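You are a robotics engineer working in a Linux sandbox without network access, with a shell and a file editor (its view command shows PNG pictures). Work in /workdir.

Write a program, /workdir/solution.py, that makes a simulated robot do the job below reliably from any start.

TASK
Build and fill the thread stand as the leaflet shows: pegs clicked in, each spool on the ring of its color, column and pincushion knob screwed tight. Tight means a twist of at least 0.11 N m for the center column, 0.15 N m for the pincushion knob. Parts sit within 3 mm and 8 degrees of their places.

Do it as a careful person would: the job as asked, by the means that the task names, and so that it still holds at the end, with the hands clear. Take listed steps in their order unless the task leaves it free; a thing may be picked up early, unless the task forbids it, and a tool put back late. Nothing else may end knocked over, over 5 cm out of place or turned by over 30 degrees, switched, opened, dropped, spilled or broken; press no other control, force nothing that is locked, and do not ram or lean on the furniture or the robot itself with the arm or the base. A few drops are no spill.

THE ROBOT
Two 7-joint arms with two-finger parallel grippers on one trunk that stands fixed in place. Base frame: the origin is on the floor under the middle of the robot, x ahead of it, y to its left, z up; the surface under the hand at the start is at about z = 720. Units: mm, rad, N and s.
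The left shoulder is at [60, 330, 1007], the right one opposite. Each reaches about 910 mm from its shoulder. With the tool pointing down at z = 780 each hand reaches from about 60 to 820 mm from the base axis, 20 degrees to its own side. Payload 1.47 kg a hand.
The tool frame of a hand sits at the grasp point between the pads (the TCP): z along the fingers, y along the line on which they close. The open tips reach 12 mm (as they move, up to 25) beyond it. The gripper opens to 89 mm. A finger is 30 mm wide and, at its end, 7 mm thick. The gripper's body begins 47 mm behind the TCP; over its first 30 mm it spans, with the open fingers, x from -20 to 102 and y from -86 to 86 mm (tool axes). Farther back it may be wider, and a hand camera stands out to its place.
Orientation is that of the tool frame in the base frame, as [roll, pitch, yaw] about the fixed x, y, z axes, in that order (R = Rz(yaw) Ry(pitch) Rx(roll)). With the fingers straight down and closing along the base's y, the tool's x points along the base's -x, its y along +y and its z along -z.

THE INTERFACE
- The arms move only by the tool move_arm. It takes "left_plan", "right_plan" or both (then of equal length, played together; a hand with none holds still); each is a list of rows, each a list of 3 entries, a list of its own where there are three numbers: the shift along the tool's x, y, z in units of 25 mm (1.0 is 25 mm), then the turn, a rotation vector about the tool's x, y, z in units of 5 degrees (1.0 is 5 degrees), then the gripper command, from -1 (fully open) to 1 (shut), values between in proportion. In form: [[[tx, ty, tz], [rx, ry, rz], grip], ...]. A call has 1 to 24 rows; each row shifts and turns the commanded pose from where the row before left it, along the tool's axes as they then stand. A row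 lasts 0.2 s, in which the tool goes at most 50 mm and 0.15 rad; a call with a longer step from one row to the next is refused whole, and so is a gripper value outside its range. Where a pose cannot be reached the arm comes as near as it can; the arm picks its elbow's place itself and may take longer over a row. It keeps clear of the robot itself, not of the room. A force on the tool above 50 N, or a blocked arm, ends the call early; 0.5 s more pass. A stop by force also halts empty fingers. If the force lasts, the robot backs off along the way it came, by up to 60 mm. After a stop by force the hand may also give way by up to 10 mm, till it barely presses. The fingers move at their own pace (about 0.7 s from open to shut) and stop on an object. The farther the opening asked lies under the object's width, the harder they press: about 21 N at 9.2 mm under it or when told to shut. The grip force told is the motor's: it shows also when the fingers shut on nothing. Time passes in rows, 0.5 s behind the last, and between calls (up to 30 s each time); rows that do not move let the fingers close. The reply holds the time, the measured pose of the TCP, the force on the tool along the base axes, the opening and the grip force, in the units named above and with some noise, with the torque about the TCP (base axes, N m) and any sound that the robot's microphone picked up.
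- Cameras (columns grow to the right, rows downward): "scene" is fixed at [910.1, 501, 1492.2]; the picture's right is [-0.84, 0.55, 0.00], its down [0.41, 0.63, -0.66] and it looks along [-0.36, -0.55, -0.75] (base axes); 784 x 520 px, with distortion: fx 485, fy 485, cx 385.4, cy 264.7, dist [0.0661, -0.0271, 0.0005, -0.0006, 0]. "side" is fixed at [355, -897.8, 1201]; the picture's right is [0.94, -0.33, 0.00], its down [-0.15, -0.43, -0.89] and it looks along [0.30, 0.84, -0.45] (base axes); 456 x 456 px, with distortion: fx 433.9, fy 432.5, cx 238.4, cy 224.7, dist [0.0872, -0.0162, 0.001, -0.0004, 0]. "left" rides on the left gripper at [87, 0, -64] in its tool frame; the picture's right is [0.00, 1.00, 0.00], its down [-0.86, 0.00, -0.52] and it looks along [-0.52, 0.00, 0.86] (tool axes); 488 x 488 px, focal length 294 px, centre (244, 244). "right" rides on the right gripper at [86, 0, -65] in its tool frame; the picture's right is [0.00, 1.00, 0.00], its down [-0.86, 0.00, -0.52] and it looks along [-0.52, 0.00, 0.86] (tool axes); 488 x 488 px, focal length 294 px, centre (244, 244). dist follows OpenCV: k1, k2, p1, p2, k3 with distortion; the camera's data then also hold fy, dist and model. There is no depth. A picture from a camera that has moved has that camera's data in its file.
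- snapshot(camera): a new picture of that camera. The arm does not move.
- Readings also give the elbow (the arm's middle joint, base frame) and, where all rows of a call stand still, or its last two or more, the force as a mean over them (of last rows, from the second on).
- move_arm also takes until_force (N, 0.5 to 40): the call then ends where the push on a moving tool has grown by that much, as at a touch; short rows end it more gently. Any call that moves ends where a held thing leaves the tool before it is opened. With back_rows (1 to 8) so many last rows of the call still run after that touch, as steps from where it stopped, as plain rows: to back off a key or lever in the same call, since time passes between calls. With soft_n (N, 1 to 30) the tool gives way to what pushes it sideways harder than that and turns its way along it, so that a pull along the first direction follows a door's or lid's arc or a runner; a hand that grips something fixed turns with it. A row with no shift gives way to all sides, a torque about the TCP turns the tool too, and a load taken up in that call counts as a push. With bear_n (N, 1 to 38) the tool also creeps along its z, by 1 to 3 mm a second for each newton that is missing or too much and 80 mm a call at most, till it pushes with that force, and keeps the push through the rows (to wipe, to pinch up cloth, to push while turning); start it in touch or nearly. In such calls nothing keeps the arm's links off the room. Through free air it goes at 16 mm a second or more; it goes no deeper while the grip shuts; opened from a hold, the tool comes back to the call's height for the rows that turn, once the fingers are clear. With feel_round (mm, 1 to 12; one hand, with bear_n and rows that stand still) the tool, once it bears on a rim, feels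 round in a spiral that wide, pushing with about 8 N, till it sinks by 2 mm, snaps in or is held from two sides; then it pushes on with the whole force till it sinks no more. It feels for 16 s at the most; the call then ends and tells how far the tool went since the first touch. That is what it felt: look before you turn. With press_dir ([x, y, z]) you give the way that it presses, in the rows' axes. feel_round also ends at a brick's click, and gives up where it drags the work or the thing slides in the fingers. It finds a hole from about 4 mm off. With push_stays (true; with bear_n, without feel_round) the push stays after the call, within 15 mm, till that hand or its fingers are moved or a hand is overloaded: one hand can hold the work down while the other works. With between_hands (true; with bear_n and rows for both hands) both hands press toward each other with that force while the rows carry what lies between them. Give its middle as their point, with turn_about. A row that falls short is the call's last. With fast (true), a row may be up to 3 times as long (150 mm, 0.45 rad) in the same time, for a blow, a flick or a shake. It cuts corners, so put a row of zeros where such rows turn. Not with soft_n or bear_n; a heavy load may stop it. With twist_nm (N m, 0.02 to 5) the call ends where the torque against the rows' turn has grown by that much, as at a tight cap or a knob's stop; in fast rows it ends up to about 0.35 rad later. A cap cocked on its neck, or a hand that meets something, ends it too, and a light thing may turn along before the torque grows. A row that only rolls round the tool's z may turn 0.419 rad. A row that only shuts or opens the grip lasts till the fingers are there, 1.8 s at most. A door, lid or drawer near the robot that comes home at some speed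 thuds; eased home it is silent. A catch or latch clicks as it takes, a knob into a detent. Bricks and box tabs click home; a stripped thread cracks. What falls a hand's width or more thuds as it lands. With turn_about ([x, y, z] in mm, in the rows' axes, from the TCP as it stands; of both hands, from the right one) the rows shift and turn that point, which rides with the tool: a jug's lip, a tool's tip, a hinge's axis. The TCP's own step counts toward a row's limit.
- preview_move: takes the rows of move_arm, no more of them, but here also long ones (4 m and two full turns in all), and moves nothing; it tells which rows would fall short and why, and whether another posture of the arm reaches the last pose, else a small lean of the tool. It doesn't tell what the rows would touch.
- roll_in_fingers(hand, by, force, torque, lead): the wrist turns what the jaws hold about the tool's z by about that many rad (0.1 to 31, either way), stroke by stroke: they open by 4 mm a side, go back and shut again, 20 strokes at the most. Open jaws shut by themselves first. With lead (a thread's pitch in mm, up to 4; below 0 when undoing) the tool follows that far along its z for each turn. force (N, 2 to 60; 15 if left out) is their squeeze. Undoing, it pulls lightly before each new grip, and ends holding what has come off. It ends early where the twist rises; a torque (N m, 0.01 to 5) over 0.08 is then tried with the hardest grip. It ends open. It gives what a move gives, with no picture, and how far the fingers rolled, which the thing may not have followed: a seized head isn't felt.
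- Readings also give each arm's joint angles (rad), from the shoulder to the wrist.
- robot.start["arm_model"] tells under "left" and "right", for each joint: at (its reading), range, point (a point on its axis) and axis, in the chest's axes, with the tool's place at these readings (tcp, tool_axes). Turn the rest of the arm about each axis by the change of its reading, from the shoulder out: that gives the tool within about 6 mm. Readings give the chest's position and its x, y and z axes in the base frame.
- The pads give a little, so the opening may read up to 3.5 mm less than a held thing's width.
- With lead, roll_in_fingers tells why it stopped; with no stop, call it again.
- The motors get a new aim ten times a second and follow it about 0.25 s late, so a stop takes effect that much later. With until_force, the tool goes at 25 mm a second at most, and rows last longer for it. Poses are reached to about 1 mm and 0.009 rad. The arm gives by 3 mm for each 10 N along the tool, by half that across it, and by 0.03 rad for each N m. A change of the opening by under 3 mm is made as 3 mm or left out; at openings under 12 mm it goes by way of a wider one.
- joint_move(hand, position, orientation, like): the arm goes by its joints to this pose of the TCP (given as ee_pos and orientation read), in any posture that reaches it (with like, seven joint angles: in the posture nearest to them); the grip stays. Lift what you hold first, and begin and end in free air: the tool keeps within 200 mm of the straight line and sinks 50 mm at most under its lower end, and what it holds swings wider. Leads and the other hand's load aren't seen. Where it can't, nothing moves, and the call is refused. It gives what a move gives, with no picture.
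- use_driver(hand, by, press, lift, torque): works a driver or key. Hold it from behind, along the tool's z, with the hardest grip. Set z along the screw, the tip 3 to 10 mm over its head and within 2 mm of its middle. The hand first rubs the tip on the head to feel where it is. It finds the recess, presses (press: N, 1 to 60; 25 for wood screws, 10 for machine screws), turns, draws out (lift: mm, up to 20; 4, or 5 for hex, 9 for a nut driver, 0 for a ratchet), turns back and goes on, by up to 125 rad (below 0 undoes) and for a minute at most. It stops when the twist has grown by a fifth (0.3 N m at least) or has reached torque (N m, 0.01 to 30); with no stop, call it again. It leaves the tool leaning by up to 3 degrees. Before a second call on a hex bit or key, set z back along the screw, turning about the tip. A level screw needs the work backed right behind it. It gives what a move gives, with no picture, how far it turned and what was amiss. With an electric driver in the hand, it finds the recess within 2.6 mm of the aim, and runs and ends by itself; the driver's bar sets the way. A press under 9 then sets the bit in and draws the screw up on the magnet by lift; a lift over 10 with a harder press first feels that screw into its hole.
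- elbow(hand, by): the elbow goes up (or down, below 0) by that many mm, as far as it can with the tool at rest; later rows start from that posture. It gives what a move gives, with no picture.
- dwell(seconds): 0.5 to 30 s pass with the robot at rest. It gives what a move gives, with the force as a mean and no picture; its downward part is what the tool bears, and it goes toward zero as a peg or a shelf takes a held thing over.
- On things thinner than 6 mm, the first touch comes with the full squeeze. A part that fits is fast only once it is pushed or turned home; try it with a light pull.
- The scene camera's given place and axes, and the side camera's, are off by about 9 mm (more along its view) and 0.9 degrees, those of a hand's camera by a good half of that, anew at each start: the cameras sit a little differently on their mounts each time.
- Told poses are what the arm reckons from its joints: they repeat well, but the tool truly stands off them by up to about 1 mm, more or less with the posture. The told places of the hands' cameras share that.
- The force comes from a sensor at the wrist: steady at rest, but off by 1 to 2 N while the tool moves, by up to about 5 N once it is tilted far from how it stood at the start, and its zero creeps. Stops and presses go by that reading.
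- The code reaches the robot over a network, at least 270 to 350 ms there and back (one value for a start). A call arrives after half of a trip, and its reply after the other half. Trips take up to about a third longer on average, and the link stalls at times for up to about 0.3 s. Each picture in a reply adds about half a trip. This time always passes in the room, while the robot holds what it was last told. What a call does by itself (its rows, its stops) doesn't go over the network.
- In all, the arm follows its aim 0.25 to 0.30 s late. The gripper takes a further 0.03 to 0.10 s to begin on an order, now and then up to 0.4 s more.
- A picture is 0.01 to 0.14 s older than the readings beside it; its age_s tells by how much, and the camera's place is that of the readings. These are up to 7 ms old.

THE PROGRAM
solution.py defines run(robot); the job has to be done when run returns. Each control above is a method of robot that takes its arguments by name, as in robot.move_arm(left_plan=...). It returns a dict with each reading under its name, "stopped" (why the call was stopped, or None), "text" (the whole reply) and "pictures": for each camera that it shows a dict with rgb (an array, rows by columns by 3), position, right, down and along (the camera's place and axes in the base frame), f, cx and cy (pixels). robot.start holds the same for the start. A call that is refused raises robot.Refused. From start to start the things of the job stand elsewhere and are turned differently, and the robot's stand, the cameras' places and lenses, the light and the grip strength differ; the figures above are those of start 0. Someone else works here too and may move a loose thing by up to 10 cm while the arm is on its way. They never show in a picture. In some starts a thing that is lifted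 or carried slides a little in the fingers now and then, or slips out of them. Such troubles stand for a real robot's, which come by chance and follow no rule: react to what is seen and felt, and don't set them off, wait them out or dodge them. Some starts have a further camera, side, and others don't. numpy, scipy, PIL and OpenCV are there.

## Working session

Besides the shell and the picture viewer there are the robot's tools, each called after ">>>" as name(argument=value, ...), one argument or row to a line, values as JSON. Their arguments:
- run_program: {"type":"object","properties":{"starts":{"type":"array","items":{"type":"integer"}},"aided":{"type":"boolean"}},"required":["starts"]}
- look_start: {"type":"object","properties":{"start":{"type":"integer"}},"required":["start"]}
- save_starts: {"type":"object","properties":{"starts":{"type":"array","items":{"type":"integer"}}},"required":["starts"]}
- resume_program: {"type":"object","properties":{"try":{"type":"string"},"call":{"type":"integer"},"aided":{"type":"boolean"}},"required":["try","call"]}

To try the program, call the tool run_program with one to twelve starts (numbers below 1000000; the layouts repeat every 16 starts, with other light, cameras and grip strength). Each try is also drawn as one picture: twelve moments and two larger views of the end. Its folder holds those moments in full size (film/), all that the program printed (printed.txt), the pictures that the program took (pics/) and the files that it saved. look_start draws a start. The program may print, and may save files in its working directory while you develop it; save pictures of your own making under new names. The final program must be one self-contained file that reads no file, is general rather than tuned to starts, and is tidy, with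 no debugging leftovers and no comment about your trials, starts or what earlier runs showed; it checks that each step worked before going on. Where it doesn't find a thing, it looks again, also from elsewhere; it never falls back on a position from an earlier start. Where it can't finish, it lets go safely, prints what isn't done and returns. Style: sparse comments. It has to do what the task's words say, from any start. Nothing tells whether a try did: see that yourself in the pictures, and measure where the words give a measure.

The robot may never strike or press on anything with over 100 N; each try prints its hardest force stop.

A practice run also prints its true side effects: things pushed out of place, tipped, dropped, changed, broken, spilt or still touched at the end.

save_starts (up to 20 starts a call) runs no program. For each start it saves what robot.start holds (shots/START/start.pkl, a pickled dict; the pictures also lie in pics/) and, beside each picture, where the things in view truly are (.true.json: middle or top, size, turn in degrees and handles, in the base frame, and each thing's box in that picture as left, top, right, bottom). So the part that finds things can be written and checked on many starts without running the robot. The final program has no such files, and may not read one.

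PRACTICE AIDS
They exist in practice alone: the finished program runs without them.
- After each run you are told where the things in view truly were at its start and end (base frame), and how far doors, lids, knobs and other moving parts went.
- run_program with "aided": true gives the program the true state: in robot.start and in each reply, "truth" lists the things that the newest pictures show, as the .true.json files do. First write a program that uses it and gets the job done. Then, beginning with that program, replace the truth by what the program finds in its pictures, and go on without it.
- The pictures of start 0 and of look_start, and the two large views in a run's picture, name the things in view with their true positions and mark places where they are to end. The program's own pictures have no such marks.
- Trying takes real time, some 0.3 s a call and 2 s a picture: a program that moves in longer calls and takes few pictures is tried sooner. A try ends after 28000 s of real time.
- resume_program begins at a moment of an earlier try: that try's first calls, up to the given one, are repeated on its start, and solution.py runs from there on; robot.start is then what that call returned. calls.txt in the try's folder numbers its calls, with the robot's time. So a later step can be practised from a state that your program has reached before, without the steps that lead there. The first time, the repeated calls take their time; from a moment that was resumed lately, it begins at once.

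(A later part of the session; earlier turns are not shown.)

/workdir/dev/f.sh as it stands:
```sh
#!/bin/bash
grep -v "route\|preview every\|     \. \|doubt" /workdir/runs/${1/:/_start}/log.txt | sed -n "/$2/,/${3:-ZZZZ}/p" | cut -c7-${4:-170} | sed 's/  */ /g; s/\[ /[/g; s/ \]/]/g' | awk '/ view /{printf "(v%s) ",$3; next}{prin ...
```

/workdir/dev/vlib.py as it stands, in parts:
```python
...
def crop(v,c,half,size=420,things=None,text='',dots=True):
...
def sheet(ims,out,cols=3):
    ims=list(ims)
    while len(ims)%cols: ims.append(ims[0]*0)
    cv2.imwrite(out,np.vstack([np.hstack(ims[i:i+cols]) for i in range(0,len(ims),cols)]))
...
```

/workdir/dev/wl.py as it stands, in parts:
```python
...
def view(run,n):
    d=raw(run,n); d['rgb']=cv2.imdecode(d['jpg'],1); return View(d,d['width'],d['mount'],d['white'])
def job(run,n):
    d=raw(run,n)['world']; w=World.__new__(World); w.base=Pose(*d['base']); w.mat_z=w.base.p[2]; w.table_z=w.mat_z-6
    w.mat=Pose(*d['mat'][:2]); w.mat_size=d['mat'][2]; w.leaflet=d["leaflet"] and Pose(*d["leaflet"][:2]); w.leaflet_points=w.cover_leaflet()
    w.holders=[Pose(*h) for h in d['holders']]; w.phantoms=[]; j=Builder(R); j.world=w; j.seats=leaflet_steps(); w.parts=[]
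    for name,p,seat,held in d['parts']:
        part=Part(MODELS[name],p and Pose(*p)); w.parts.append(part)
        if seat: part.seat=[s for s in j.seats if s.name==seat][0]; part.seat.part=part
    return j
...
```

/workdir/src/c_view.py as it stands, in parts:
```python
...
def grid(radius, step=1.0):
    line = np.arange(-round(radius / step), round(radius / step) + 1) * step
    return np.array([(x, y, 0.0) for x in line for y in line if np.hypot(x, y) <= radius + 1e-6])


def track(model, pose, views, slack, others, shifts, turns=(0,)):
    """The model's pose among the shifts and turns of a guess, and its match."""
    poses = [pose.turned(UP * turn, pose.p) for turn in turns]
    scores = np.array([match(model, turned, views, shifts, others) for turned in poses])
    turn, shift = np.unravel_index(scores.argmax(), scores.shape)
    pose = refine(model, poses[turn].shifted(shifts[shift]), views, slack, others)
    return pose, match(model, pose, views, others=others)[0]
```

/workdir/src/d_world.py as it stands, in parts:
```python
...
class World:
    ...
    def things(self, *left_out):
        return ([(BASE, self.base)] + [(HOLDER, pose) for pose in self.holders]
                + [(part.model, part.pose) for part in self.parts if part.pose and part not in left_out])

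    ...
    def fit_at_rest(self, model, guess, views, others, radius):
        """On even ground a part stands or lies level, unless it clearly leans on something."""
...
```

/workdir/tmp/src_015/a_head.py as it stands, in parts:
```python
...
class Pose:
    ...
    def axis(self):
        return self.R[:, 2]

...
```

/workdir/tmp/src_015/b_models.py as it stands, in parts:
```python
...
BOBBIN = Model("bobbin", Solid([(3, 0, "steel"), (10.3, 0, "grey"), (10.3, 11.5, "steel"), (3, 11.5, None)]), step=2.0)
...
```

```bash
cd /workdir; cat src/b_models.py src/c_view.py
```

```text
# ---------------------------------------------------------------- the parts

COLORS = ["yellow", "orange", "red", "purple", "blue", "green"]


class Solid:
    """A turned shape. The profile runs (radius, height, material from there on) from its underside to its top."""

    def __init__(self, profile, at=(0.0, 0.0), smooth=()):
        self.r, self.h = np.array([node[:2] for node in profile], float).T
        self.materials = [node[2] for node in profile]
        self.at = np.array([*at, 0.0])
        self.smooth = smooth

    def radius(self, h):
        return np.interp(h, self.h + 1e-6 * np.arange(len(self.h)), self.r, left=-1, right=-1)

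    def contains(self, points, margin):
        q = points - self.at
        rho, h = np.hypot(q[..., 0], q[..., 1]), q[..., 2]
        return rho < np.minimum(self.radius(h - margin), self.radius(h + margin)) - margin

    def stretches(self):
        for i in range(len(self.r) - 1):
            dr, dh = self.r[i + 1] - self.r[i], self.h[i + 1] - self.h[i]
            yield self.r[i], self.h[i], dr, dh, np.hypot(dr, dh), self.materials[i]

    def ring(self, r, h, angles):
        return self.at + np.stack(np.broadcast_arrays(r * np.cos(angles), r * np.sin(angles), h), -1)

    def core(self):
        h = np.linspace(self.h[0], self.h[-1], 9)[1:-1, None]
        return self.ring(0.6 * self.radius(h), h, np.arange(6)).reshape(-1, 3)

    def outline(self, eye, step):
        """Points and tangents of the rims and silhouettes, as seen from the eye."""
        x, y, z = eye - self.at
        for i in np.flatnonzero(self.r):
            angles = np.linspace(0, 2 * np.pi, max(10, int(6.3 * self.r[i] / step)), endpoint=False)
            if i in self.smooth:
                out = x * np.cos(angles) + y * np.sin(angles) - self.r[i]
                facing = np.outer(np.diff(self.h)[i - 1:i + 1], out).T - np.diff(self.r)[i - 1:i + 1] * (z - self.h[i])
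                angles = angles[facing.prod(1) < 0]
            yield self.ring(self.r[i], self.h[i], angles), self.ring(1, 0, angles + np.pi / 2) - self.at
        for r, h, dr, dh, length, _ in self.stretches():
            cosine = (r + dr * (z - h) / dh) / max(np.hypot(x, y), 1e-6) if dh else 2
            if abs(cosine) < 1 and length > 2:
                count = max(1, int(length / step))
                t = (np.arange(count) + 0.5) / count
                for angle in np.arctan2(y, x) + np.array([-1, 1]) * np.arccos(cosine):
                    along = (dr * heading(angle) + dh * UP) / length
                    yield self.ring(r + t * dr, h + t * dh, angle), np.tile(along, (count, 1))

    def skin(self, step):
        """Points, normals and materials all over the surface."""
        for r, h, dr, dh, length, material in self.stretches():
            count = max(1, round(length / step))
            for t in (np.arange(count) + 0.5) / count:
                angles = np.linspace(0, 2 * np.pi, max(6, int(6.3 * (r + t * dr) / step)), endpoint=False)
                normals = (self.ring(dh, -dr, angles + t) - self.at) / length
                yield self.ring(r + t * dr, h + t * dh, angles + t), normals, [material] * len(angles)


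class Model:
    def __init__(self, kind, *solids, color=None, step=3.0):
        self.kind, self.solids, self.color, self.step = kind, solids, color, step
        self.height = max(s.h.max() for s in solids)
        self.radius = solids[0].r.max()
        self.middle = UP * self.height / 2
        self.size = np.hypot(self.radius, self.height / 2)
        points, normals, materials = zip(*(piece for s in solids for piece in s.skin(step)))
        self.points, self.normals = np.vstack(points), np.vstack(normals)
        self.materials = np.concatenate(materials)
        angles = np.linspace(0, 2 * np.pi, 24, endpoint=False)
        self.hull = np.vstack([s.ring(r, h, angles) for s in solids for r, h in zip(s.r, s.h)] + [self.points])
        self.cloud = self.hull[np.unique(np.round(self.hull / (1.4 * step)), axis=0, return_index=True)[1]]

    def hides(self, points, eye):
        """Whether the model stands between the eye and each point, all in its own frame."""
        rays = unit(eye - points)
        reach = np.linalg.norm(points - self.middle, axis=1).max() + self.size
        depths = np.r_[0.8, 1.6, np.arange(2.5, min(reach, 200), 2.5)]
        probes = points[:, None] + rays[:, None] * depths[:, None]
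        return np.any([s.contains(probes, 0.15).any(1) for s in self.solids if s.h[-1] > s.h[0]], 0)

    def outline(self, eye, step):
        points, tangents = map(np.vstack, zip(*(piece for s in self.solids for piece in s.outline(eye, step))))
        seen = ~self.hides(points, eye)
        return points[seen], tangents[seen]


BASE_HEIGHT, STUD_TOP, RING_PITCH, RING_RADIUS, PEG_DEPTH = 16.0, 28.0, 62.0, 19.3, 12.0
COLUMN_SHOULDER, DISC, HUB_TOP, PIN_TOP, PIN_PITCH = 66.0, 5.8, 18.0, 22.0, 34.0
RINGS = {color: RING_PITCH * heading(i * np.pi / 3) + BASE_HEIGHT * UP for i, color in enumerate(COLORS)}
PINS = [PIN_PITCH * heading(i * np.pi / 2) + DISC * UP for i in range(4)]

BASE = Model(
    "base",
    Solid([(0, 0, None), (85.7, 0, None), (85.9, 13, None), (83, BASE_HEIGHT, "wood"), (0, BASE_HEIGHT, None)]),
    *[Solid([(RING_RADIUS, BASE_HEIGHT, color), (3.6, BASE_HEIGHT, None)], at=at[:2]) for color, at in RINGS.items()],
    step=6.0)
COLUMN = Model("column", Solid(
    [(3, 0, "walnut"), (12.8, 0, "walnut"), (12.8, 14.3, "walnut"), (10.8, 19.8, "walnut"), (12, 25.5, "walnut"),
     (12, 65, "walnut"), (11, COLUMN_SHOULDER, "walnut"), (3, COLUMN_SHOULDER, "grey"), (3, 92.5, "grey"),
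     (2, 94, None), (0, 94, None)], smooth=(2, 3, 4, 5, 8)))
PEG_TOP = [(3.5, 65.3, "wood"), (2.8, 66, "wood"), (0, 66, None)]
PEG = Model("peg", Solid([(0, 0, "wood"), (2.8, 0, "wood"), (3.5, 0.7, "wood"), *PEG_TOP]), step=2.5)
HOLDER = Model("holder", Solid([(0, 0, "mat"), (12, 0, "mat"), (12, 15, "mat"), (4, 15, None)]))
RACKED_PEG = Model("peg", Solid([(0, 0, None), (12, 0, "mat"), (12, 15, "mat"), (3.5, 15, "wood"), *PEG_TOP]), step=2.5)
SPOOLS = {color: Model("spool", Solid(
    [(4.1, 0, "wood"), (15, 0, "wood"), (15, 2.8, "wood"), (13.9, 2.8, color), (13.9, 41.2, "wood"),
     (15, 41.2, "wood"), (15, 44, "wood"), (4.1, 44, None)]), color=color) for color in COLORS}
TIER = Model(
    "tier",
    Solid([(3.5, 0, "wood"), (45.8, 0, "wood"), (45.8, DISC, "wood"), (11.9, DISC, "wood"), (11.9, HUB_TOP, "wood"),
           (3.5, HUB_TOP, None)]),
    *[Solid([(2.5, DISC, None), (2.5, PIN_TOP, "grey"), (0, PIN_TOP, None)], at=at[:2]) for at in PINS],
    step=4.0)
BOBBIN = Model("bobbin", Solid([(3, 0, "steel"), (10.3, 0, "grey"), (10.3, 11.5, "steel"), (3, 11.5, None)]), step=2.0)
KNOB = Model("knob", Solid(
    [(3, 0, "walnut"), (11, 0, "walnut"), (16, 11.5, "pink"), (20.5, 17, "pink"), (21.3, 23, "pink"),
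     (19.3, 31.5, "pink"), (10.3, 38.3, "pink"), (0, 40, None)], smooth=(3, 4, 5, 6)))


# ---------------------------------------------------------------- the gripper's shape

LENS = np.array([86.3, 0.0, -64.6])
CAMERA = Pose(LENS, rot([0, -0.5432, 0]) @ rot(UP * np.pi / 2))


def tip_reach(width):
    return np.sqrt(55 ** 2 - (width / 2 - 8.8) ** 2) - 29.6


def finger_boxes(width):
    """Low and high corners, in the tool frame, of boxes that enclose the fingers and their links."""
    inner, tip = width / 2, tip_reach(width)
    one = [([-15, inner, tip - 18], [15, inner + 7.5, tip]),
           ([-15, inner, tip - 40], [15, inner + 13, tip - 18]),
           ([-16, inner, tip - 52], [16, inner + 27, tip - 40]),
           ([-20, inner, -95], [20, inner + 42, tip - 52])]
    mirrored = [([lo[0], -hi[1], lo[2]], [hi[0], -lo[1], hi[2]]) for lo, hi in one]
    return np.array(one + mirrored, float)


BODY_BOXES = np.array([([-20, -45, -77], [20, 45, -47]),
                       ([20, -46, -110], [103, 46, -47]),
                       ([-45, -62, -290], [50, 62, -77])], float)


def corners(boxes):
    return boxes[:, list(itertools.product((0, 1), repeat=3)), [0, 1, 2]]


# ---------------------------------------------------------------- pictures

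# Each material is a line of (red/green, blue/green, brightness), as logarithms and relative to the mat.
MATERIALS = {
    "mat": [(0, 0, 0.5), (0.06, 0.02, -1.0)],
    "wood": [(0.59, 0.01, 0.9), (0.72, -0.27, -0.2)],
    "walnut": [(0.76, 0, 0.2), (0.9, -0.18, -0.6)],
    "grey": [(0.52, 0.15, 1.2), (0.49, 0.18, -0.4)],
    "black": [(0.5, 0.18, -0.9), (0.5, 0.18, -2.6)],
    "pink": [(0.76, 0.3, 0.9), (1.02, 0.3, 0)],
    "yellow": [(0.58, -0.44, 0.8), (0.68, -1.14, -0.3)],
    "orange": [(0.88, -0.32, 0.6), (1.22, -0.86, -0.4)],
    "red": [(1.2, 0.15, 0.4), (1.75, 0.08, -0.9)],
    "purple": [(0.7, 0.6, 0.5), (0.92, 0.87, -0.8)],
    "blue": [(0.22, 0.5, 0.5), (-0.1, 0.76, -0.7)],
    "green": [(0.14, -0.11, 0.5), (-0.25, -0.44, -0.6)],
}
LABEL = {name: i for i, name in enumerate(MATERIALS)}
UNSEEN = len(LABEL)
EDGE_BINS = 8


def shades(rgb):
    logs = np.log(cv2.GaussianBlur(rgb.astype(np.float32), (0, 0), 0.7) + 6)
    return np.dstack([logs[..., 0] - logs[..., 1], logs[..., 2] - logs[..., 1], logs.mean(-1)])


def mat_shade(images):
    shade = np.vstack([shades(rgb)[::4, ::4].reshape(-1, 3) for rgb in images])
    greenish = (shade[:, 0] < -0.25) & (shade[:, 1] < 0.05) & (shade[:, 1] > shade[:, 0])
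    return np.median(shade[greenish], 0) if greenish.sum() > 200 else None


def classify(rgb, white):
    weights = np.float32([1, 1, 0.22])
    shade = (shades(rgb) - np.float32(white)) * weights
    distances = []
    for start, end in np.float32(list(MATERIALS.values())) * weights:
        offset, line = shade - start, end - start
        along = np.clip(offset @ line / (line @ line), 0, 1)
        distances.append(((offset - along[..., None] * line) ** 2).sum(-1))
    return np.argmin(distances, 0).astype(np.uint8)


def edge_bins(normals):
    return np.round(np.arctan2(normals[:, 1], normals[:, 0]) * EDGE_BINS / np.pi).astype(int) % EDGE_BINS


class View:
    """One picture of a hand camera, with its materials and edges."""

    def __init__(self, picture, width, mount, white):
        self.rgb, self.width = picture["rgb"], width
        self.f, self.centre = picture["f"], np.array([picture["cx"], picture["cy"]])
        self.limit = np.array(self.rgb.shape[1::-1]) - 1
        u, _, vt = np.linalg.svd(np.array([picture["right"], picture["down"], picture["along"]], float).T)
        self.told = Pose(np.array(picture["position"], float), u @ vt)
        self.correct(mount)
        self.smooth = cv2.GaussianBlur(np.sqrt(self.rgb.astype(np.float32) + 8), (0, 0), 0.7)
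        self.labels = classify(self.rgb, white)
        self.labels[[0, -1]] = self.labels[:, [0, -1]] = UNSEEN
        for box in corners(finger_boxes(width)):
            box[:, 2] = np.maximum(box[:, 2], -50)
            outline = cv2.convexHull(self.project(self.tool(box)).round().astype(np.int32))
            cv2.fillConvexPoly(self.labels, outline, UNSEEN)
            cv2.polylines(self.labels, [outline], True, UNSEEN, 7)
        gx, gy = (cv2.Sobel(self.smooth, cv2.CV_32F, *order) / 8 for order in ((1, 0), (0, 1)))
        straight, diagonal = (gx * gx - gy * gy).sum(-1), 2 * (gx * gy).sum(-1)
        self.ridges = np.empty((EDGE_BINS, *straight.shape), np.uint8)
        for i, angle in enumerate(np.arange(EDGE_BINS) * 2 * np.pi / EDGE_BINS):
            power = np.maximum(np.cos(angle) * straight + np.sin(angle) * diagonal, 0)
            self.ridges[i] = 255 * cv2.GaussianBlur(power / (power + 0.04), (0, 0), 0.8)

    def correct(self, mount):
        self.tool, self.camera = self.told @ CAMERA.inverse(), self.told @ Pose(mount[:3], rot(mount[3:]))

    def from_tool(self):
        """The same view with the tool's frame in place of the base frame."""
        view = copy.copy(self)
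        view.camera = self.tool.inverse() @ self.camera
        return view

    def without(self, things):
        """The same view with the edges of known things wiped out."""
        view, known = copy.copy(self), np.zeros(self.ridges.shape, bool)
        for model, pose in things:
            points, normals = self.outline(model, pose, step=1.5)
            known[(edge_bins(normals), *self.index(points))] = True
        view.ridges = self.ridges * ~maximum_filter(known, (3, 5, 5), mode="wrap")
        return view

    def project(self, points):
        q = self.camera.local(points)
        return q[..., :2] / np.maximum(q[..., 2:], 1) * self.f + self.centre

    def index(self, points):
        pixels = np.clip(self.project(points) + 0.5, 0, self.limit).astype(int)
        return pixels[..., 1], pixels[..., 0]

    def label(self, points):
        return self.labels[self.index(points)]

    def shows(self, model, pose, others):
        """The share of the model that lies in the picture and not behind the fingers or other things."""
        points = pose(model.solids[0].core())
        return ((self.label(points) != UNSEEN) & self.uncovered(points, others)).mean()

    def normals(self, points, tangents):
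        return unit((np.cross(points - self.camera.p, tangents) @ self.camera.R)[:, :2])

    def uncovered(self, points, others):
        seen = np.ones(len(points), bool)
        middle = points.mean(0) if len(points) else self.camera.p
        sight, spread = unit(self.camera.p - middle), np.linalg.norm(points - middle, axis=1).max(initial=0)
        for model, pose in others:
            offset = pose(model.middle) - middle
            if np.linalg.norm(offset - max(offset @ sight, 0) * sight) < model.size + spread:
                seen &= ~model.hides(pose.local(points), pose.local(self.camera.p))
        return seen

    def outline(self, model, pose, others=(), step=None):
        points, tangents = model.outline(pose.local(self.camera.p), step or 0.75 * model.step)
        points, tangents = pose(points), tangents @ pose.R.T
        seen = self.uncovered(points, others)
        return points[seen], self.normals(points[seen], tangents[seen])

    def surface(self, model, pose, others=()):
        eye = pose.local(self.camera.p)
        seen = ((unit(eye - model.points) * model.normals).sum(1) > 0.3) & (model.materials != None)  # noqa: E711
        # A steel face looks grey only while it mirrors the ceiling.
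        seen &= (model.materials != "steel") | (abs(pose.axis[2]) > 0.7)
        seen[seen] = ~model.hides(model.points[seen], eye) if seen.any() else []
        seen[seen] = self.uncovered(pose(model.points[seen]), others)
        return pose(model.points[seen]), np.where(model.materials == "steel", "grey", model.materials)[seen]

    def edges(self, points, normals, reach):
        """For each point, the offset in pixels to the best edge along its normal, and that edge's weight."""
        t = np.arange(-reach - 1.5, reach + 1.6, 0.5)
        at = (self.project(points)[:, None] + t[:, None] * normals[:, None]).astype(np.float32)
        profile = cv2.remap(self.smooth, at[..., 0], at[..., 1], cv2.INTER_LINEAR, borderMode=cv2.BORDER_REPLICATE)
        slope = np.linalg.norm(profile[:, 4:] - profile[:, :-4], axis=-1)
        before, here, after = slope[:, :-2], slope[:, 1:-1], slope[:, 2:]
        merit = np.sqrt(here) * ((here >= before) & (here > after)) / (1 + (t[3:-3] / reach) ** 2)
        best = (np.arange(len(points)), merit.argmax(1))
        nudge = 0.25 * (before - after)[best] / np.minimum((before - 2 * here + after)[best], -1e-6)
        weight = here[best] / (here[best] + 0.5) * (merit[best] > 0) * (self.label(points) != UNSEEN)
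        return t[3:-3][best[1]] + np.clip(nudge, -0.3, 0.3), weight


# ---------------------------------------------------------------- finding and measuring parts

def match(model, pose, views, shifts=np.zeros((1, 3)), others=()):
    """How well the views bear out the model at each shift of the pose, from 0 to 1."""
    hits, counts = {}, {}

    def tally(key, values, seen):
        hits[key] = hits.get(key, 0) + (values * seen).sum(1)
        counts[key] = counts.get(key, 0) + seen.sum(1)

    for view in views:
        points, materials = view.surface(model, pose, others)
        for material in set(materials):
            chosen = points[materials == material]
            thinning = 1 + len(chosen) // 60
            labels = view.label(chosen[::thinning] + shifts[:, None])
            tally(material, labels == LABEL[material], (labels != UNSEEN) * thinning)
        points, normals = view.outline(model, pose, others)
        index = view.index(points + shifts[:, None])
        tally("edge", view.ridges[(edge_bins(normals), *index)] / 255, view.labels[index] != UNSEEN)
    if len(hits) < 2:
        return np.zeros(len(shifts))
    edge = hits.pop("edge") / (counts.pop("edge") + 8)
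    weights = np.sqrt(list(counts.values())) + 1e-6
    shares = [(hits[key] + 0.1) / (counts[key] + 1) for key in counts]
    return edge * np.exp((weights * np.log(shares)).sum(0) / weights.sum(0))


def refine(model, pose, views, slack, others=()):
    """Fits the outline to the edges in the views. Slack: the expected error of the pose along and about the axes."""
    prior, moved = np.diag(1 / np.square(slack)), np.zeros(6)
    for reach in (5, 4, 3, 2, 2):
        centre, rows = pose(model.middle), []
        for view in views:
            points, normals = view.outline(model, pose, others)
            if len(points):
                offsets, weights = view.edges(points, normals, reach)
                q = view.camera.local(points)
                slopes = np.c_[normals, -(normals * q[:, :2]).sum(1) / q[:, 2]] * view.f / q[:, 2:] @ view.camera.R.T
                weights = weights * 150 / (len(points) + 30)
                rows.append(np.c_[slopes, np.cross(points - centre, slopes), offsets, weights])
        if not rows:
            break
        rows = np.vstack(rows)
        slopes, offsets, step = rows[:, :6], rows[:, 6], np.zeros(6)
        for scale in np.array([1, 0.7, 0.5, 0.35, 0.25]) * reach:
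            weighted = slopes.T * rows[:, 7] / (1 + ((slopes @ step - offsets) / scale) ** 2)
            step = np.linalg.solve(weighted @ slopes + prior, weighted @ offsets - prior @ moved)
        moved += step
        pose = pose.turned(step[3:], centre).shifted(step[:3])
    return pose


def grid(radius, step=1.0):
    line = np.arange(-round(radius / step), round(radius / step) + 1) * step
    return np.array([(x, y, 0.0) for x in line for y in line if np.hypot(x, y) <= radius + 1e-6])


def track(model, pose, views, slack, others, shifts, turns=(0,)):
    """The model's pose among the shifts and turns of a guess, and its match."""
    poses = [pose.turned(UP * turn, pose.p) for turn in turns]
    scores = np.array([match(model, turned, views, shifts, others) for turned in poses])
    turn, shift = np.unravel_index(scores.argmax(), scores.shape)
    pose = refine(model, poses[turn].shifted(shifts[shift]), views, slack, others)
    return pose, match(model, pose, views, others=others)[0]
```

```bash
cd /workdir; dev/f.sh 015:114 'bobbin 4' | head -70
```

```text
 984] ===== bobbin 4
 984] plan bobbin right final pitch 0 w 20.6 depth 4.2 open 34.6 [651.8 -440.9 752.7 -2.3 -0. -0.] [668.2 -89.7 840.5 -1. 0. -0.]
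(v113)  988] measure bobbin [652.2 -440.6 731.3] moved [0.3 0.4 0.1] tilt 0.0 0.86 0.86
(v114)  990] measure bobbin [652.1 -440.5 731.7] moved [-0. 0.1 0.3] tilt 0.1 0.91 0.87
 995] gripped 19.1 [-0.3 0.3 21.3]
 999] SETBACK the right arm didn't get there: stopped in row 8 (right hand): the held thing left the tool; the commanded pose is now the measured one
(v115) (v116)  1007] found bobbin [693.7 -321.3 735.7] 90 0.73
 1007] plan bobbin right pitch 90 w 20.6 depth 4.2 open 34.6 [698.9 -326.3 756.9 -3.9 -0. -0.] [491.5 -145. 755.7 -3.1 -0. -0.9]
(v117)  1016] measure bobbin [692.9 -319.9 724.3] moved [-0.8 1.4 -11.5] tilt 95.0 0.61 0.76
 1016] SETBACK the bobbin lay otherwise than it had seemed
 1016] nudge bobbin right on top [692.9 -319.9 759.7 -0.5 0. -0.] [45. 0. 0.]
(v118) (v119)  1048] found bobbin [693.7 -321.3 735.9] 90 0.71
 1048] SETBACK the bobbin couldn't be gripped where it was
 1048] plan bobbin right pitch 90 w 20.6 depth 4.2 open 34.6 [698.9 -326.2 757.1 -3.9 0. 0.] [491.5 -145. 755.7 -3.1 -0. -0.9]
(v120)  1058] measure bobbin [692.9 -320. 724.2] moved [-0.8 1.3 -11.7] tilt 95.5 0.61 0.76
 1058] SETBACK the bobbin lay otherwise than it had seemed
 1058] nudge bobbin right on top [692.9 -320. 759.7 -0.5 0. -0.] [45. 0. 0.]
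(v121) (v122)  1090] found bobbin [694. -321.2 735.8] 90 0.71
 1090] SETBACK the bobbin couldn't be gripped where it was
 1090] plan bobbin right pitch 90 w 20.6 depth 4.2 open 34.6 [699.2 -326.2 757. -3.9 0. 0.] [491.5 -145. 755.7 -3.1 -0. -0.9]
(v123)  1100] measure bobbin [692.7 -319.9 723.7] moved [-1.3 1.3 -12.1] tilt 95.5 0.61 0.77
 1100] SETBACK the bobbin lay otherwise than it had seemed
 1100] nudge bobbin right on top [692.7 -319.9 759.1 -0.5 0. -0.] [45. 0. 0.]
(v124) (v125)  1131] found bobbin [693.8 -321.3 735.7] 90 0.71
 1131] SETBACK the bobbin couldn't be gripped where it was
 1131] plan bobbin right pitch 90 w 20.6 depth 4.2 open 34.6 [698.9 -326.4 756.9 -3.9 0. 0.] [491.5 -145. 755.7 -3.1 -0. -0.9]
(v126)  1141] measure bobbin [693. -319.7 724.6] moved [-0.7 1.7 -11.2] tilt 95.8 0.58 0.73
 1141] SETBACK the bobbin lay otherwise than it had seemed
 1141] nudge bobbin right on top [693. -319.7 760.1 -0.5 0. -0.] [45. 0. 0.]
(v127) (v128)  1171] found bobbin [693.8 -321.2 735.8] 90 0.7
 1171] SETBACK the bobbin couldn't be gripped where it was
 1171] plan bobbin right pitch 90 w 20.6 depth 4.2 open 34.6 [699. -326.2 757. -3.9 0. 0.] [491.5 -145. 755.7 -3.1 -0. -0.9]
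(v129)  1181] measure bobbin [692.8 -320. 723.8] moved [-0.9 1.2 -12.] tilt 95.3 0.61 0.76
 1181] SETBACK the bobbin lay otherwise than it had seemed
 1181] nudge bobbin right on top [692.8 -320. 759.3 -0.5 0. -0.] [45. 0. 0.]
(v130) (v131)  1211] found bobbin [693.8 -321.2 735.8] 90 0.71
 1211] SETBACK the bobbin couldn't be gripped where it was
 1211] plan bobbin right pitch 90 w 20.6 depth 4.2 open 34.6 [699. -326.2 757. -3.9 0. 0.] [491.5 -145. 755.7 -3.1 -0. -0.9]
(v132)  1222] measure bobbin [692.9 -320.1 723.7] moved [-0.9 1.1 -12.2] tilt 95.2 0.59 0.74
 1222] SETBACK the bobbin lay otherwise than it had seemed
 1222] nudge bobbin right on top [692.9 -320.1 759.1 -0.5 0. -0.] [45. 0. 0.]
(v133) (v134)  1252] found bobbin [693.7 -321.2 735.9] 90 0.7
 1252] SETBACK the bobbin couldn't be gripped where it was
 1252] plan bobbin right pitch 90 w 20.6 depth 4.2 open 34.6 [699. -326.2 757.1 -3.9 0. 0.] [491.5 -145. 755.7 -3.1 -0. -0.9]
(v135)  1262] measure bobbin [692.9 -320.1 724.6] moved [-0.9 1.1 -11.2] tilt 95.6 0.58 0.72
 1262] SETBACK the bobbin lay otherwise than it had seemed
 1262] nudge bobbin right on top [692.9 -320.1 760.2 -0.5 0. -0.] [45. 0. 0.]
(v136) (v137)  1292] found bobbin [693.7 -321.3 735.9] 90 0.73
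 1292] SETBACK the bobbin couldn't be gripped where it was
 1292] plan bobbin right pitch 90 w 20.6 depth 4.2 open 34.6 [698.9 -326.4 757.1 -3.9 0. 0.] [491.5 -145. 755.7 -3.1 -0. -0.9]
(v138)  1302] measure bobbin [693.1 -320.1 723.5] moved [-0.7 1.2 -12.4] tilt 95.2 0.62 0.77
 1302] SETBACK the bobbin lay otherwise than it had seemed
 1302] nudge bobbin right on top [693.1 -320.1 759. -0.5 0. -0.] [45. 0. 0.]
(v139) (v140)  1331] found bobbin [693.9 -321.2 735.9] 90 0.72
 1331] SETBACK the bobbin couldn't be gripped where it was
 1331] plan bobbin right pitch 90 w 20.6 depth 4.2 open 34.6 [699.1 -326.3 757.1 -3.9 0. 0.] [491.5 -145. 755.7 -3.1 -0. -0.9]
(v141)  1341] measure bobbin [692.8 -319.9 723.8] moved [-1. 1.3 -12.1] tilt 95.7 0.58 0.73
 1341] SETBACK the bobbin lay otherwise than it had seemed
 1341] nudge bobbin right on top [692.8 -319.9 759.3 -0.5 0. -0.] [45. 0. 0.]
(v142) (v143)  1371] found bobbin [693.8 -321.5 735.9] 90 0.7
 1371] SETBACK the bobbin couldn't be gripped where it was
 1371] plan bobbin right pitch 90 w 20.6 depth 4.2 open 34.6 [699.1 -326.5 757. -3.9 0. 0.] [491.5 -145. 755.7 -3.1 -0. -0.9]
(v144)  1381] measure bobbin [692.9 -320.2 724.] moved [-0.9 1.4 -11.9] tilt 95.4 0.6 0.75
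 1381] SETBACK the bobbin lay otherwise than it had seemed
 1381] Traceback (most recent call last):
 "solution.py", line 2064, in run
ilder.fill(seat)
~~~~~~~~~~^^^^^^
 "solution.py", line 2045, in fill
ise Trouble("it failed too often")
```

```bash
cd /workdir/dev; cat wl.py; cat vlib.py; python3 vlib.py 015:114 117:60 117:60:plain 115:60 116:60 && echo ok
```

```text
# a Builder rebuilt from the world state stored with a view
import sys; sys.path.insert(0,'/workdir/dev')
import pickle, glob, os, time
import numpy as np
for f in sorted(glob.glob('/workdir/src/[a-g]_*.py')): exec(compile(open(f).read(),f,'exec'))
np.set_printoptions(suppress=True,linewidth=200)
log=log_reply=lambda *a:None
Arm.could=lambda *a:True; Handler.make_way=lambda *a:None
MODELS={'peg':PEG,'column':COLUMN,'tier':TIER,'bobbin':BOBBIN,'knob':KNOB,**{c+' spool':m for c,m in SPOOLS.items()}}
class R: start=pickle.load(open('/workdir/shots/0/start.pkl','rb'))
def raw(run,n): return pickle.load(open('/workdir/runs/%s/v%03d.pkl'%(run.replace(':','_start'),int(n)),'rb'))
def view(run,n):
    d=raw(run,n); d['rgb']=cv2.imdecode(d['jpg'],1); return View(d,d['width'],d['mount'],d['white'])
def job(run,n):
    d=raw(run,n)['world']; w=World.__new__(World); w.base=Pose(*d['base']); w.mat_z=w.base.p[2]; w.table_z=w.mat_z-6
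    w.mat=Pose(*d['mat'][:2]); w.mat_size=d['mat'][2]; w.leaflet=d["leaflet"] and Pose(*d["leaflet"][:2]); w.leaflet_points=w.cover_leaflet()
    w.holders=[Pose(*h) for h in d['holders']]; w.phantoms=[]; j=Builder(R); j.world=w; j.seats=leaflet_steps(); w.parts=[]
    for name,p,seat,held in d['parts']:
        part=Part(MODELS[name],p and Pose(*p)); w.parts.append(part)
        if seat: part.seat=[s for s in j.seats if s.name==seat][0]; part.seat.part=part
    return j
def brief(plan):
    return '%s p%d w%d d%.1f o%d t%d/%d'%(plan.arm.name[0],round(np.degrees(plan.grasp.pitch)),plan.grasp.zone.width,plan.grasp.depth,plan.opening,np.degrees(between(plan.pick.axis,-UP)),np.degrees(between(plan.place.axis,-UP)))
def survey_views(run):
    V=[]
    for n in range(1,19):
        if (n-1)%9>=4: continue
        d=raw(run,n); hand=d['hand']; late=next((raw(run,k) for k in range(19,64) if os.path.exists('/workdir/runs/%s/v%03d.pkl'%(run.replace(':','_start'),k)) and raw(run,k)['hand']==hand),d); d['rgb']=cv2.imdecode(d['jpg'],1)
        V.append(View(d,d['width'],late['mount'],late['white']))
    return V
import sys, pickle, glob, os, time
import numpy as np
for f in sorted(glob.glob('/workdir/src/[a-d]_*.py')): exec(compile(open(f).read(),f,'exec'))
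np.set_printoptions(suppress=True,linewidth=200)
MODELS={'peg':PEG,'column':COLUMN,'tier':TIER,'bobbin':BOBBIN,'knob':KNOB,**{c+' spool':m for c,m in SPOOLS.items()}}
def rundir(r): return glob.glob('/workdir/runs/%s'%r.replace(':','_start').zfill(0))[0] if '/' not in r else r
def loadv(run,n):
    d=pickle.load(open('%s/v%03d.pkl'%(rundir(run),int(n)),'rb')); d['rgb']=cv2.imdecode(d['jpg'],1)
    v=View(d,d['width'],d['mount'],d['white']); v.d=d; v.things=[]; v.held=None; v.n=n
    w=d.get('world')
    if w:
        v.things=[(BASE,Pose(*w['base']))]
        for name,p,seat,held in w['parts']:
            if held: v.held=(MODELS[name],v.tool@Pose(*w['hold']))
            elif p: v.things.append((MODELS[name],Pose(*p)))
    return v
def crop(v,c,half,size=420,things=None,text='',dots=True):
    u=v.project(c); s=half*294/np.linalg.norm(v.camera.p-c); k=size/2/s
    im=cv2.warpAffine(v.rgb[...,::-1].copy(),np.array([[k,0,size/2-u[0]*k],[0,k,size/2-u[1]*k]]),(size,size),flags=cv2.INTER_CUBIC)
    im=(255*(im/255.)**0.75).astype(np.uint8)
    for m,pose in (things if things is not None else v.things+([v.held] if v.held else [])) if dots else []:
        if v.camera.local(pose.p)[2]<20: continue
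        for p in (v.project(v.outline(m,pose)[0])-u)*k+size/2: cv2.circle(im,tuple(np.round(p).astype(int).tolist()),1,(0,255,0) if m.color!='green' else (255,0,255),-1)
    cv2.putText(im,text,(3,12),0,.45,(0,255,255),1)
    return im
def sheet(ims,out,cols=3):
    ims=list(ims)
    while len(ims)%cols: ims.append(ims[0]*0)
    cv2.imwrite(out,np.vstack([np.hstack(ims[i:i+cols]) for i in range(0,len(ims),cols)]))
if __name__=='__main__':
    # vlib.py run:start n[:half[:plain]] ...   half=0 whole picture
    run=sys.argv[1]; ims=[]
    for a in sys.argv[2:]:
        if '_' in a or a.count(':') and len(a.split(':')[0])==3 and a[0]=='0': run=a; continue
        a=a.split(':'); v=loadv(run,a[0]); half=float(a[1]) if len(a)>1 else 0
        if half: c=v.held[1](v.held[0].middle*0.5) if v.held else v.tool([0,0,50])
        else: c=v.camera([0,0,100]); half=83
        ims.append(crop(v,c,half,text=run+' '+a[0],dots=len(a)<3))
    sheet(ims,'/workdir/tmp/v.png',min(3,len(ims)))
ok
```

```bash
cd /workdir; cat src/f_plan.py
```

```text
# ---------------------------------------------------------------- grasps and paths

@dataclass
class Zone:
    """A stretch of a part's axis that the pads can hold, and where along it and how deep they best do so.

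    A lying peg is also pinched with a corner of the pads, which lets the tool lean without meeting the ground.
    """
    low: float
    high: float
    width: float
    height: float
    depth: float
    corner: float = 0.0


ZONES = {
    "column": [Zone(27, 66, 24, 52, 12), Zone(68, 93, 6, 84, 8)],
    "peg": [Zone(20, 66, 7, 54, 9), Zone(55, 59.5, 7, 57, 1.8, 13.2), Zone(55, 59.5, 7, 57, 1.8, -13.2)],
    "spool": [Zone(0, 44, 30, 32, 12)],
    "tier": [Zone(DISC, HUB_TOP, 23.8, 12, 4.2)],
    "bobbin": [Zone(0, 11.5, 20.6, 6, 4.2)],
    "knob": [Zone(17, 27, 42.6, 22, 10)],
}
SPINS = np.radians(np.arange(0, 360, 10))
BETWEEN_PINS = np.radians([45, 135, 225, 315])


@dataclass
class Grasp:
    zone: Zone
    pitch: float
    depth: float

    def tool(self, spin):
        """The tool's pose in the part's frame."""
        R = rot(UP * spin) @ DOWN @ rot([0, self.pitch, 0])
        # A short part is held near the pads' lower corner, where they reach farthest down its side.
        short = self.zone.high < 12 or self.zone.high - self.zone.low < 15 and abs(self.pitch) < 0.7
        aside = self.zone.corner or np.clip(-35 * self.pitch, -7, 7) * short
        return Pose(UP * self.zone.height - R @ [aside, 0, tip_reach(self.zone.width) - self.depth], R)

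    def contact(self):
        """The length of the part's axis that lies between the pads."""
        x, _, z = self.tool(0).local(np.arange(self.zone.low, self.zone.high, 0.5)[:, None] * UP).T
        return 0.5 * ((np.abs(x) < 14) & (z < tip_reach(self.zone.width) - min(2, self.zone.width / 7))).sum()


@dataclass
class Plan:
    arm: Arm
    grasp: Grasp
    start: Pose
    pick: Pose
    opening: float
    goal: Pose
    place: Pose


class Room:
    """Tells how much space the gripper has."""

    def __init__(self, world, *left_out):
        self.world = world
        self.points = np.vstack([pose(model.cloud) for model, pose in world.things(*left_out)] + [world.leaflet_points])

    def around(self, point, radius=330):
        nearby = copy.copy(self)
        nearby.points = self.points[np.linalg.norm(self.points - point, axis=1) < radius]
        return nearby

    def gaps(self, pose, opening, margin=1.0, points=None):
        boxes = np.vstack([finger_boxes(opening)[:4] + np.outer([-1, 1], [margin, margin, 0]),
                           BODY_BOXES + np.array([[-4], [4]])])
        q = pose.local(self.points if points is None else points)
        q[:, 1] = np.abs(q[:, 1])
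        q = q[((q > boxes[:, 0].min(0) - 25) & (q < boxes[:, 1].max(0) + 25)).all(1)][:, None]
        outside = np.maximum(np.maximum(boxes[:, 0] - q, q - boxes[:, 1]), 0)
        return np.r_[np.sqrt((outside ** 2).sum(-1).min(1, initial=625)), 25]

    def headroom(self, pose, opening):
        fingers, body = pose(corners(finger_boxes(opening))), pose(corners(BODY_BOXES))
        fingers = np.linspace(fingers[:, :4], fingers[:, 4:], 6)
        return min((fingers[..., 2] - self.world.ground(fingers, 3)).min(), body[..., 2].min() - self.world.mat_z - 8)

    def clearance(self, pose, opening, held=None, hold=None):
        gap = min(self.gaps(pose, opening).min(), self.headroom(pose, opening))
        if held:
            x, y, z = (pose @ hold).local(self.points).T
            beside, beyond = np.hypot(x, y) - held.radius, np.maximum(-z, z - held.height)
            gap = min(gap, np.hypot(np.maximum(beside, 0), np.maximum(beyond, 0)).min(initial=25),
                      (pose @ hold)(held.cloud)[:, 2].min() - self.world.mat_z)
        return gap

    def crowding(self, pose, opening, shut, ways, own):
        """A cost that grows as things come close to the gripper at and on its ways to the pose; inf at a clash."""
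        if min(self.headroom(pose, opening), self.clearance(pose, shut)) < 0.9:
            return np.inf
        cost = 0
        for shift in [np.zeros(3)] + [way * distance for way in ways for distance in (12, 26, 45)]:
            gaps = self.gaps(pose.shifted(shift), opening)
            if gaps.min() < 1 or self.gaps(pose.shifted(shift), opening, 0, own).min() < 0.9:
                return np.inf
            cost = max(cost, np.exp(-gaps.min() / 6) + 0.2 * np.log1p(np.exp(-gaps / 4).sum()))
        return cost


def release_opening(zone):
    return max(zone.width + 7, 13)


def spins_for(model):
    return BETWEEN_PINS if model is TIER else SPINS


def best_pick(arm, room, part, start, grasp):
    """The cost, tool pose and opening of the best way to take a part with this grasp."""
    best, own = (np.inf, None, None), start(part.model.cloud)
    steepest = -0.65 if grasp.zone.corner else -0.45
    for spin in spins_for(part.model):
        pose = start @ grasp.tool(spin)
        if pose.axis[2] > steepest or not (arm.reaches(pose) and arm.reaches(pose.shifted(20 * UP))):
            continue
        for spare in (14, 9, 6):
            opening = max(grasp.zone.width + spare, 12.5)
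            cost = room.crowding(pose, opening, grasp.zone.width, [-pose.axis, UP], own)
            cost += 2 / spare + 0.04 * abs(arm.winding(pose) - 2) + 2 * abs(pose.R[2, 1]) * (start.tilt > 0.5)
            cost += sum(np.linalg.norm(pose(LENS) - miss(LENS)) < 40 for miss in part.misses)
            if cost < best[0]:
                best = cost, pose, opening
    return best


def best_place(arm, room, model, goal, grasp, winding, lift):
    best, own = (np.inf, None), goal(model.cloud)
    limit = FULL_STRETCH if model in (COLUMN, KNOB) else MAX_STRETCH
    for spin in spins_for(model):
        pose = goal @ grasp.tool(spin)
        if abs(pose.R[2, 1]) < 0.1 and pose.axis[2] < -0.05 and arm.reaches(pose.shifted(lift * UP), limit):
            cost = room.crowding(pose, release_opening(grasp.zone), grasp.zone.width, [UP], own)
            cost += 0.05 * abs(arm.winding(pose) - winding) + max(arm.stretch(pose) - 600, 0) / 200
            if cost < best[0]:
                best = cost, pose
    return best


def either_way_up(part):
    """The poses that the part can be taken to have, as some have two like ends. A lying one has its x on top."""
    poses = [part.pose]
    if part.model.kind in ("spool", "peg", "bobbin"):
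        poses.append(part.pose @ Pose(UP * part.model.height, DOWN))
    poses = [pose for pose in poses if pose.tilt < max(2, min(each.tilt for each in poses) + 0.01)]
    return [pose @ standing([0, 0, 0], np.arctan2(pose.R[2, 1], pose.R[2, 0]) * (pose.tilt > 0.5)) for pose in poses]


def plans(arms, room, part, goals, pitches, least_contact, lift=25.0):
    """Ways to carry the part to one of the goals with one grasp, the likeliest first."""
    model = part.model
    near_start, near_goals = room.around(part.centre), [room.around(goal.p) for goal in goals]
    for group in pitches:
        options = []
        for arm, zone, pitch, start in itertools.product(arms, ZONES[model.kind], group, either_way_up(part)):
            if zone.corner and start.tilt < 0.5:
                continue
            for depth in np.arange(zone.depth, -5, -max(zone.depth / 8, 0.8)):
                grasp = Grasp(zone, np.radians(pitch), depth)
                if grasp.contact() < min(least_contact, (zone.high - zone.low) * least_contact / 25):
                    break
                pick_cost, pick, opening = best_pick(arm, near_start, part, start, grasp)
                if pick is None:
                    continue
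                places = [(*best_place(arm, near, model, goal, grasp, arm.winding(pick), lift), goal)
                          for goal, near in zip(goals, near_goals)]
                cost, place, goal = min(places, default=(0, None, None),
                                        key=lambda option: option[0] + np.linalg.norm(option[2].p - start.p) / 2000)
                if place is not None:
                    cost += pick_cost + 4 / grasp.contact() + 0.7 * (zone is not ZONES[model.kind][0])
                    cost += max(arm.stretch(pick) - 560, 0) / 300
                    cost += 5 * max(between(place.axis, -UP) - 0.8, 0) * (model is PEG)
                    options.append((cost, Plan(arm, grasp, start, pick, opening, goal, place)))
                    break
        yield from (plan for _, plan in sorted(options, key=lambda option: option[0]))


def free_spots(world, part, arms, seat):
    """Roomy places on the mat from where a hand can take the part to its seat."""
    def distances(arm, points):
        return np.linalg.norm((points - arm.shoulder)[..., :2], axis=-1)

    points = Room(world, part).points[::3, :2]
    spots = world.mat(grid(460, 20))
    finishers = [arm for arm in arms if distances(arm, seat) < max(690, min(distances(a, seat) for a in arms) + 1)]
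    spots = spots[(world.inside_mat(spots) > part.model.radius + 8)
                  & np.any([distances(arm, spots) < 680 for arm in finishers], 0)]
    space = np.linalg.norm(spots[:, None, :2] - points, axis=-1).min(1) - part.model.radius
    nearest = min(arms, key=lambda arm: distances(arm, part.centre))
    merit = np.minimum(space, 70) - np.abs(spots[:, 1] - seat[1]) / 12 - np.maximum(distances(nearest, spots) - 660, 0)
    chosen = []
    for i in np.argsort(-merit):
        if space[i] > 4 and len(chosen) < 4 and all(np.linalg.norm(spots[i] - spot) > 55 for spot in chosen):
            chosen.append(spots[i])
    return chosen


def nudges(arms, world, part):
    """Arms, poses of the shut fingers behind the part or else on top of it, and ways to move it into the open."""
    room, cloud = Room(world, part).around(part.centre), part.pose(part.model.cloud)
    bottom = cloud[:, 2].min()
    top = cloud[np.linalg.norm((cloud - part.centre)[:, :2], axis=1) < 15, 2].max()
    beside = room.around(part.centre, 130).points
    beside = beside[beside[:, 2] > bottom + 2, :2]

    def merit(way):
        path = cloud[::1 + len(cloud) // 30, :2] + np.outer([0.3, 0.6, 1], way[:2])[:, None]
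        gaps = np.linalg.norm(path[:, :, None] - beside, axis=-1).min((1, 2), initial=40)
        end = part.centre + way
        beyond = min(np.linalg.norm((end - arm.shoulder)[:2]) for arm in arms) - 690
        return gaps.sum() + min(world.inside_mat(end), 30) - 2 * max(beyond, 0) - world.ground(end)

    def behind(pose, way):
        poses = [pose.shifted(-back * unit(way)) for back in range(int(part.model.size) + 35, -10, -3)]
        return next((a for a, b in zip(poses, poses[1:]) if room.gaps(b, 0, 0, cloud).min() < 2), None)

    ways = sorted((45 * heading(angle) for angle in SPINS[::2]), key=merit, reverse=True)[:7]
    for on_top, way, pitch, arm in itertools.product((False, True), ways, (0, 0.25, -0.25, 0.5, -0.5, 0.75), arms):
        across, options = np.cross(UP, unit(way)), []
        asides = grid(1) * 4 if on_top else np.outer([0, -0.3, 0.3], across) * np.ptp(cloud @ across)
        for winding, aside in itertools.product(np.arange(0.5, 5.6, 0.2), asides):
            tip = np.r_[part.centre[:2], top if on_top else bottom + 2.5] + aside
            pose = arm.facing(tip, winding, pitch)
            pose = pose.shifted(tip - pose([-15 * np.sign(pitch), 0, tip_reach(0)]))
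            pose = pose if on_top else behind(pose, way)
            if pose and all(arm.reaches(each) and room.clearance(each, 0) > 1.5
                            for each in map(pose.shifted, (0 * UP, 15 * UP, 30 * UP, way / 2, way))):
                options.append((min(room.gaps(pose, 0).min(), 6) - np.linalg.norm(aside) / 4, pose))
        if options:
            yield arm, max(options, key=lambda option: option[0])[1], way, on_top


def route(arm, room, start, goal, opening, held=None, hold=None):
    """Waypoints from the start to the goal that keep clear of things and within reach."""
    ends = [min(room.clearance(pose, opening, held, hold) - 0.5, 14) for pose in (start, goal)]

    def at(pose, z, back):
        return arm.drawn_in(Pose(np.r_[min(pose.p[0], max(pose.p[0] - back, 520)), pose.p[1], z], pose.R))

    def shortfall(waypoints):
        worst = 0
        for pose in arm.steps(start, waypoints, 18, 0.15)[1:]:
            wanted = min(14, *(gap + 0.15 * np.linalg.norm(pose.p - end.p) for gap, end in zip(ends, (start, goal))))
            worst = max(worst, wanted - room.clearance(pose, opening, held, hold), arm.stretch(pose) - FULL_STRETCH - 1)
            if worst > 15:
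                break
        return worst

    top, tried = max(start.p[2], goal.p[2]), []
    levels = [[end.p[2], end.p[2] + 30, *(top + rise for rise in (0, 30, 65, 110, 160))] for end in (start, goal)]
    heights = sorted(itertools.product(*levels), key=sum)
    options = [[at(start, first, back), at(goal, second, back), goal]
               for back in (0, 60, 130) for first, second in dict.fromkeys(heights) if max(first, second) < 1030]
    options = [[goal]] + options + [
        [at(start, start.p[2] + 30, 0), at(start, z, 130), at(goal, z, 130), at(goal, goal.p[2] + 30, 0), goal]
        for z in (top + 50, 960)]
    for waypoints in options:
        tried.append((shortfall(waypoints), waypoints))
        if tried[-1][0] <= 0:
            break
    log("route", round(min(option[0] for option in tried), 1), len(tried), arm.coords(goal).round(2))  # dbg
    return min(tried, key=lambda option: option[0])[1]
```

```bash
cd /workdir/dev; cat > t24.py <<'E'
from wl import *
import vlib
run='015:114'
j=job(run,117); w=j.world
part=[p for p in w.parts if p.model is BOBBIN and not p.seat][0]
print(part.centre, np.degrees(part.pose.tilt), part.pose.axis)
V={n:view(run,n) for n in (115,116,117)}
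others=w.things(part)
ims=[]
for name,views in (('117',[V[117]]),('all',list(V.values()))):
    pose,score=track(BOBBIN,part.pose,views,[8,8,4,.2,.2,.3],others,grid(5))
    print(name,'free',pose(BOBBIN.middle).round(1),np.degrees(pose.tilt),pose.axis.round(2),score)
    p2,s2=w.fit_at_rest(BOBBIN,part.pose,views,others,5)
    print(name,'rest',p2(BOBBIN.middle).round(1),np.degrees(p2.tilt),p2.axis.round(2),s2)
    p3,s3=track(BOBBIN,part.pose,views,[8,8,.3,.003,.003,.3],others,grid(3))
    print(name,'flat',p3(BOBBIN.middle).round(1),np.degrees(p3.tilt),p3.axis.round(2),s3)
    if name=='117':
        for p,t in ((pose,'free'),(p3,'flat'),(part.pose,'guess')):
            ims.append(vlib.crop(V[117],part.centre,25,things=[(BOBBIN,p)],text=t))
for n in (115,116,117): ims.append(vlib.crop(V[n],part.centre,25,things=[],text=str(n))); print(V[n].camera.p-part.centre)
vlib.sheet(ims,'/workdir/tmp/v.png')
E
python3 t24.py
```

```text
[ 693.73641206 -321.25564078  735.73552103] 89.99726495960235 [ 0.71684701 -0.69723049  0.00004774]
117 free [ 692.9 -319.9  724.3] 95.03164976015655 [ 0.71 -0.7  -0.09] 0.7607212549019607
117 rest [ 692.9 -319.9  724.3] 95.03164976015655 [ 0.71 -0.7  -0.09] 0.6085770039215687
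117 flat [ 693.  -321.1  735.7] 90.01187772322535 [ 0.74 -0.67 -0.  ] 0.5227231372549019
all free [ 693.3 -321.   735.3] 94.04872117847816 [ 0.71 -0.7  -0.07] 0.7114586525329792
all rest [ 693.7 -321.4  735.6] 89.98165241521183 [ 0.71 -0.7   0.  ] 0.6788573503875792
all flat [ 693.7 -321.4  735.6] 89.983985437413 [ 0.72 -0.7   0.  ] 0.6786624258038156
[-15.67743056  52.40861902 206.4664199 ]
[-27.95985861 159.33202032 181.20171091]
[ 13.69961912 -10.24577873 132.19484792]
```

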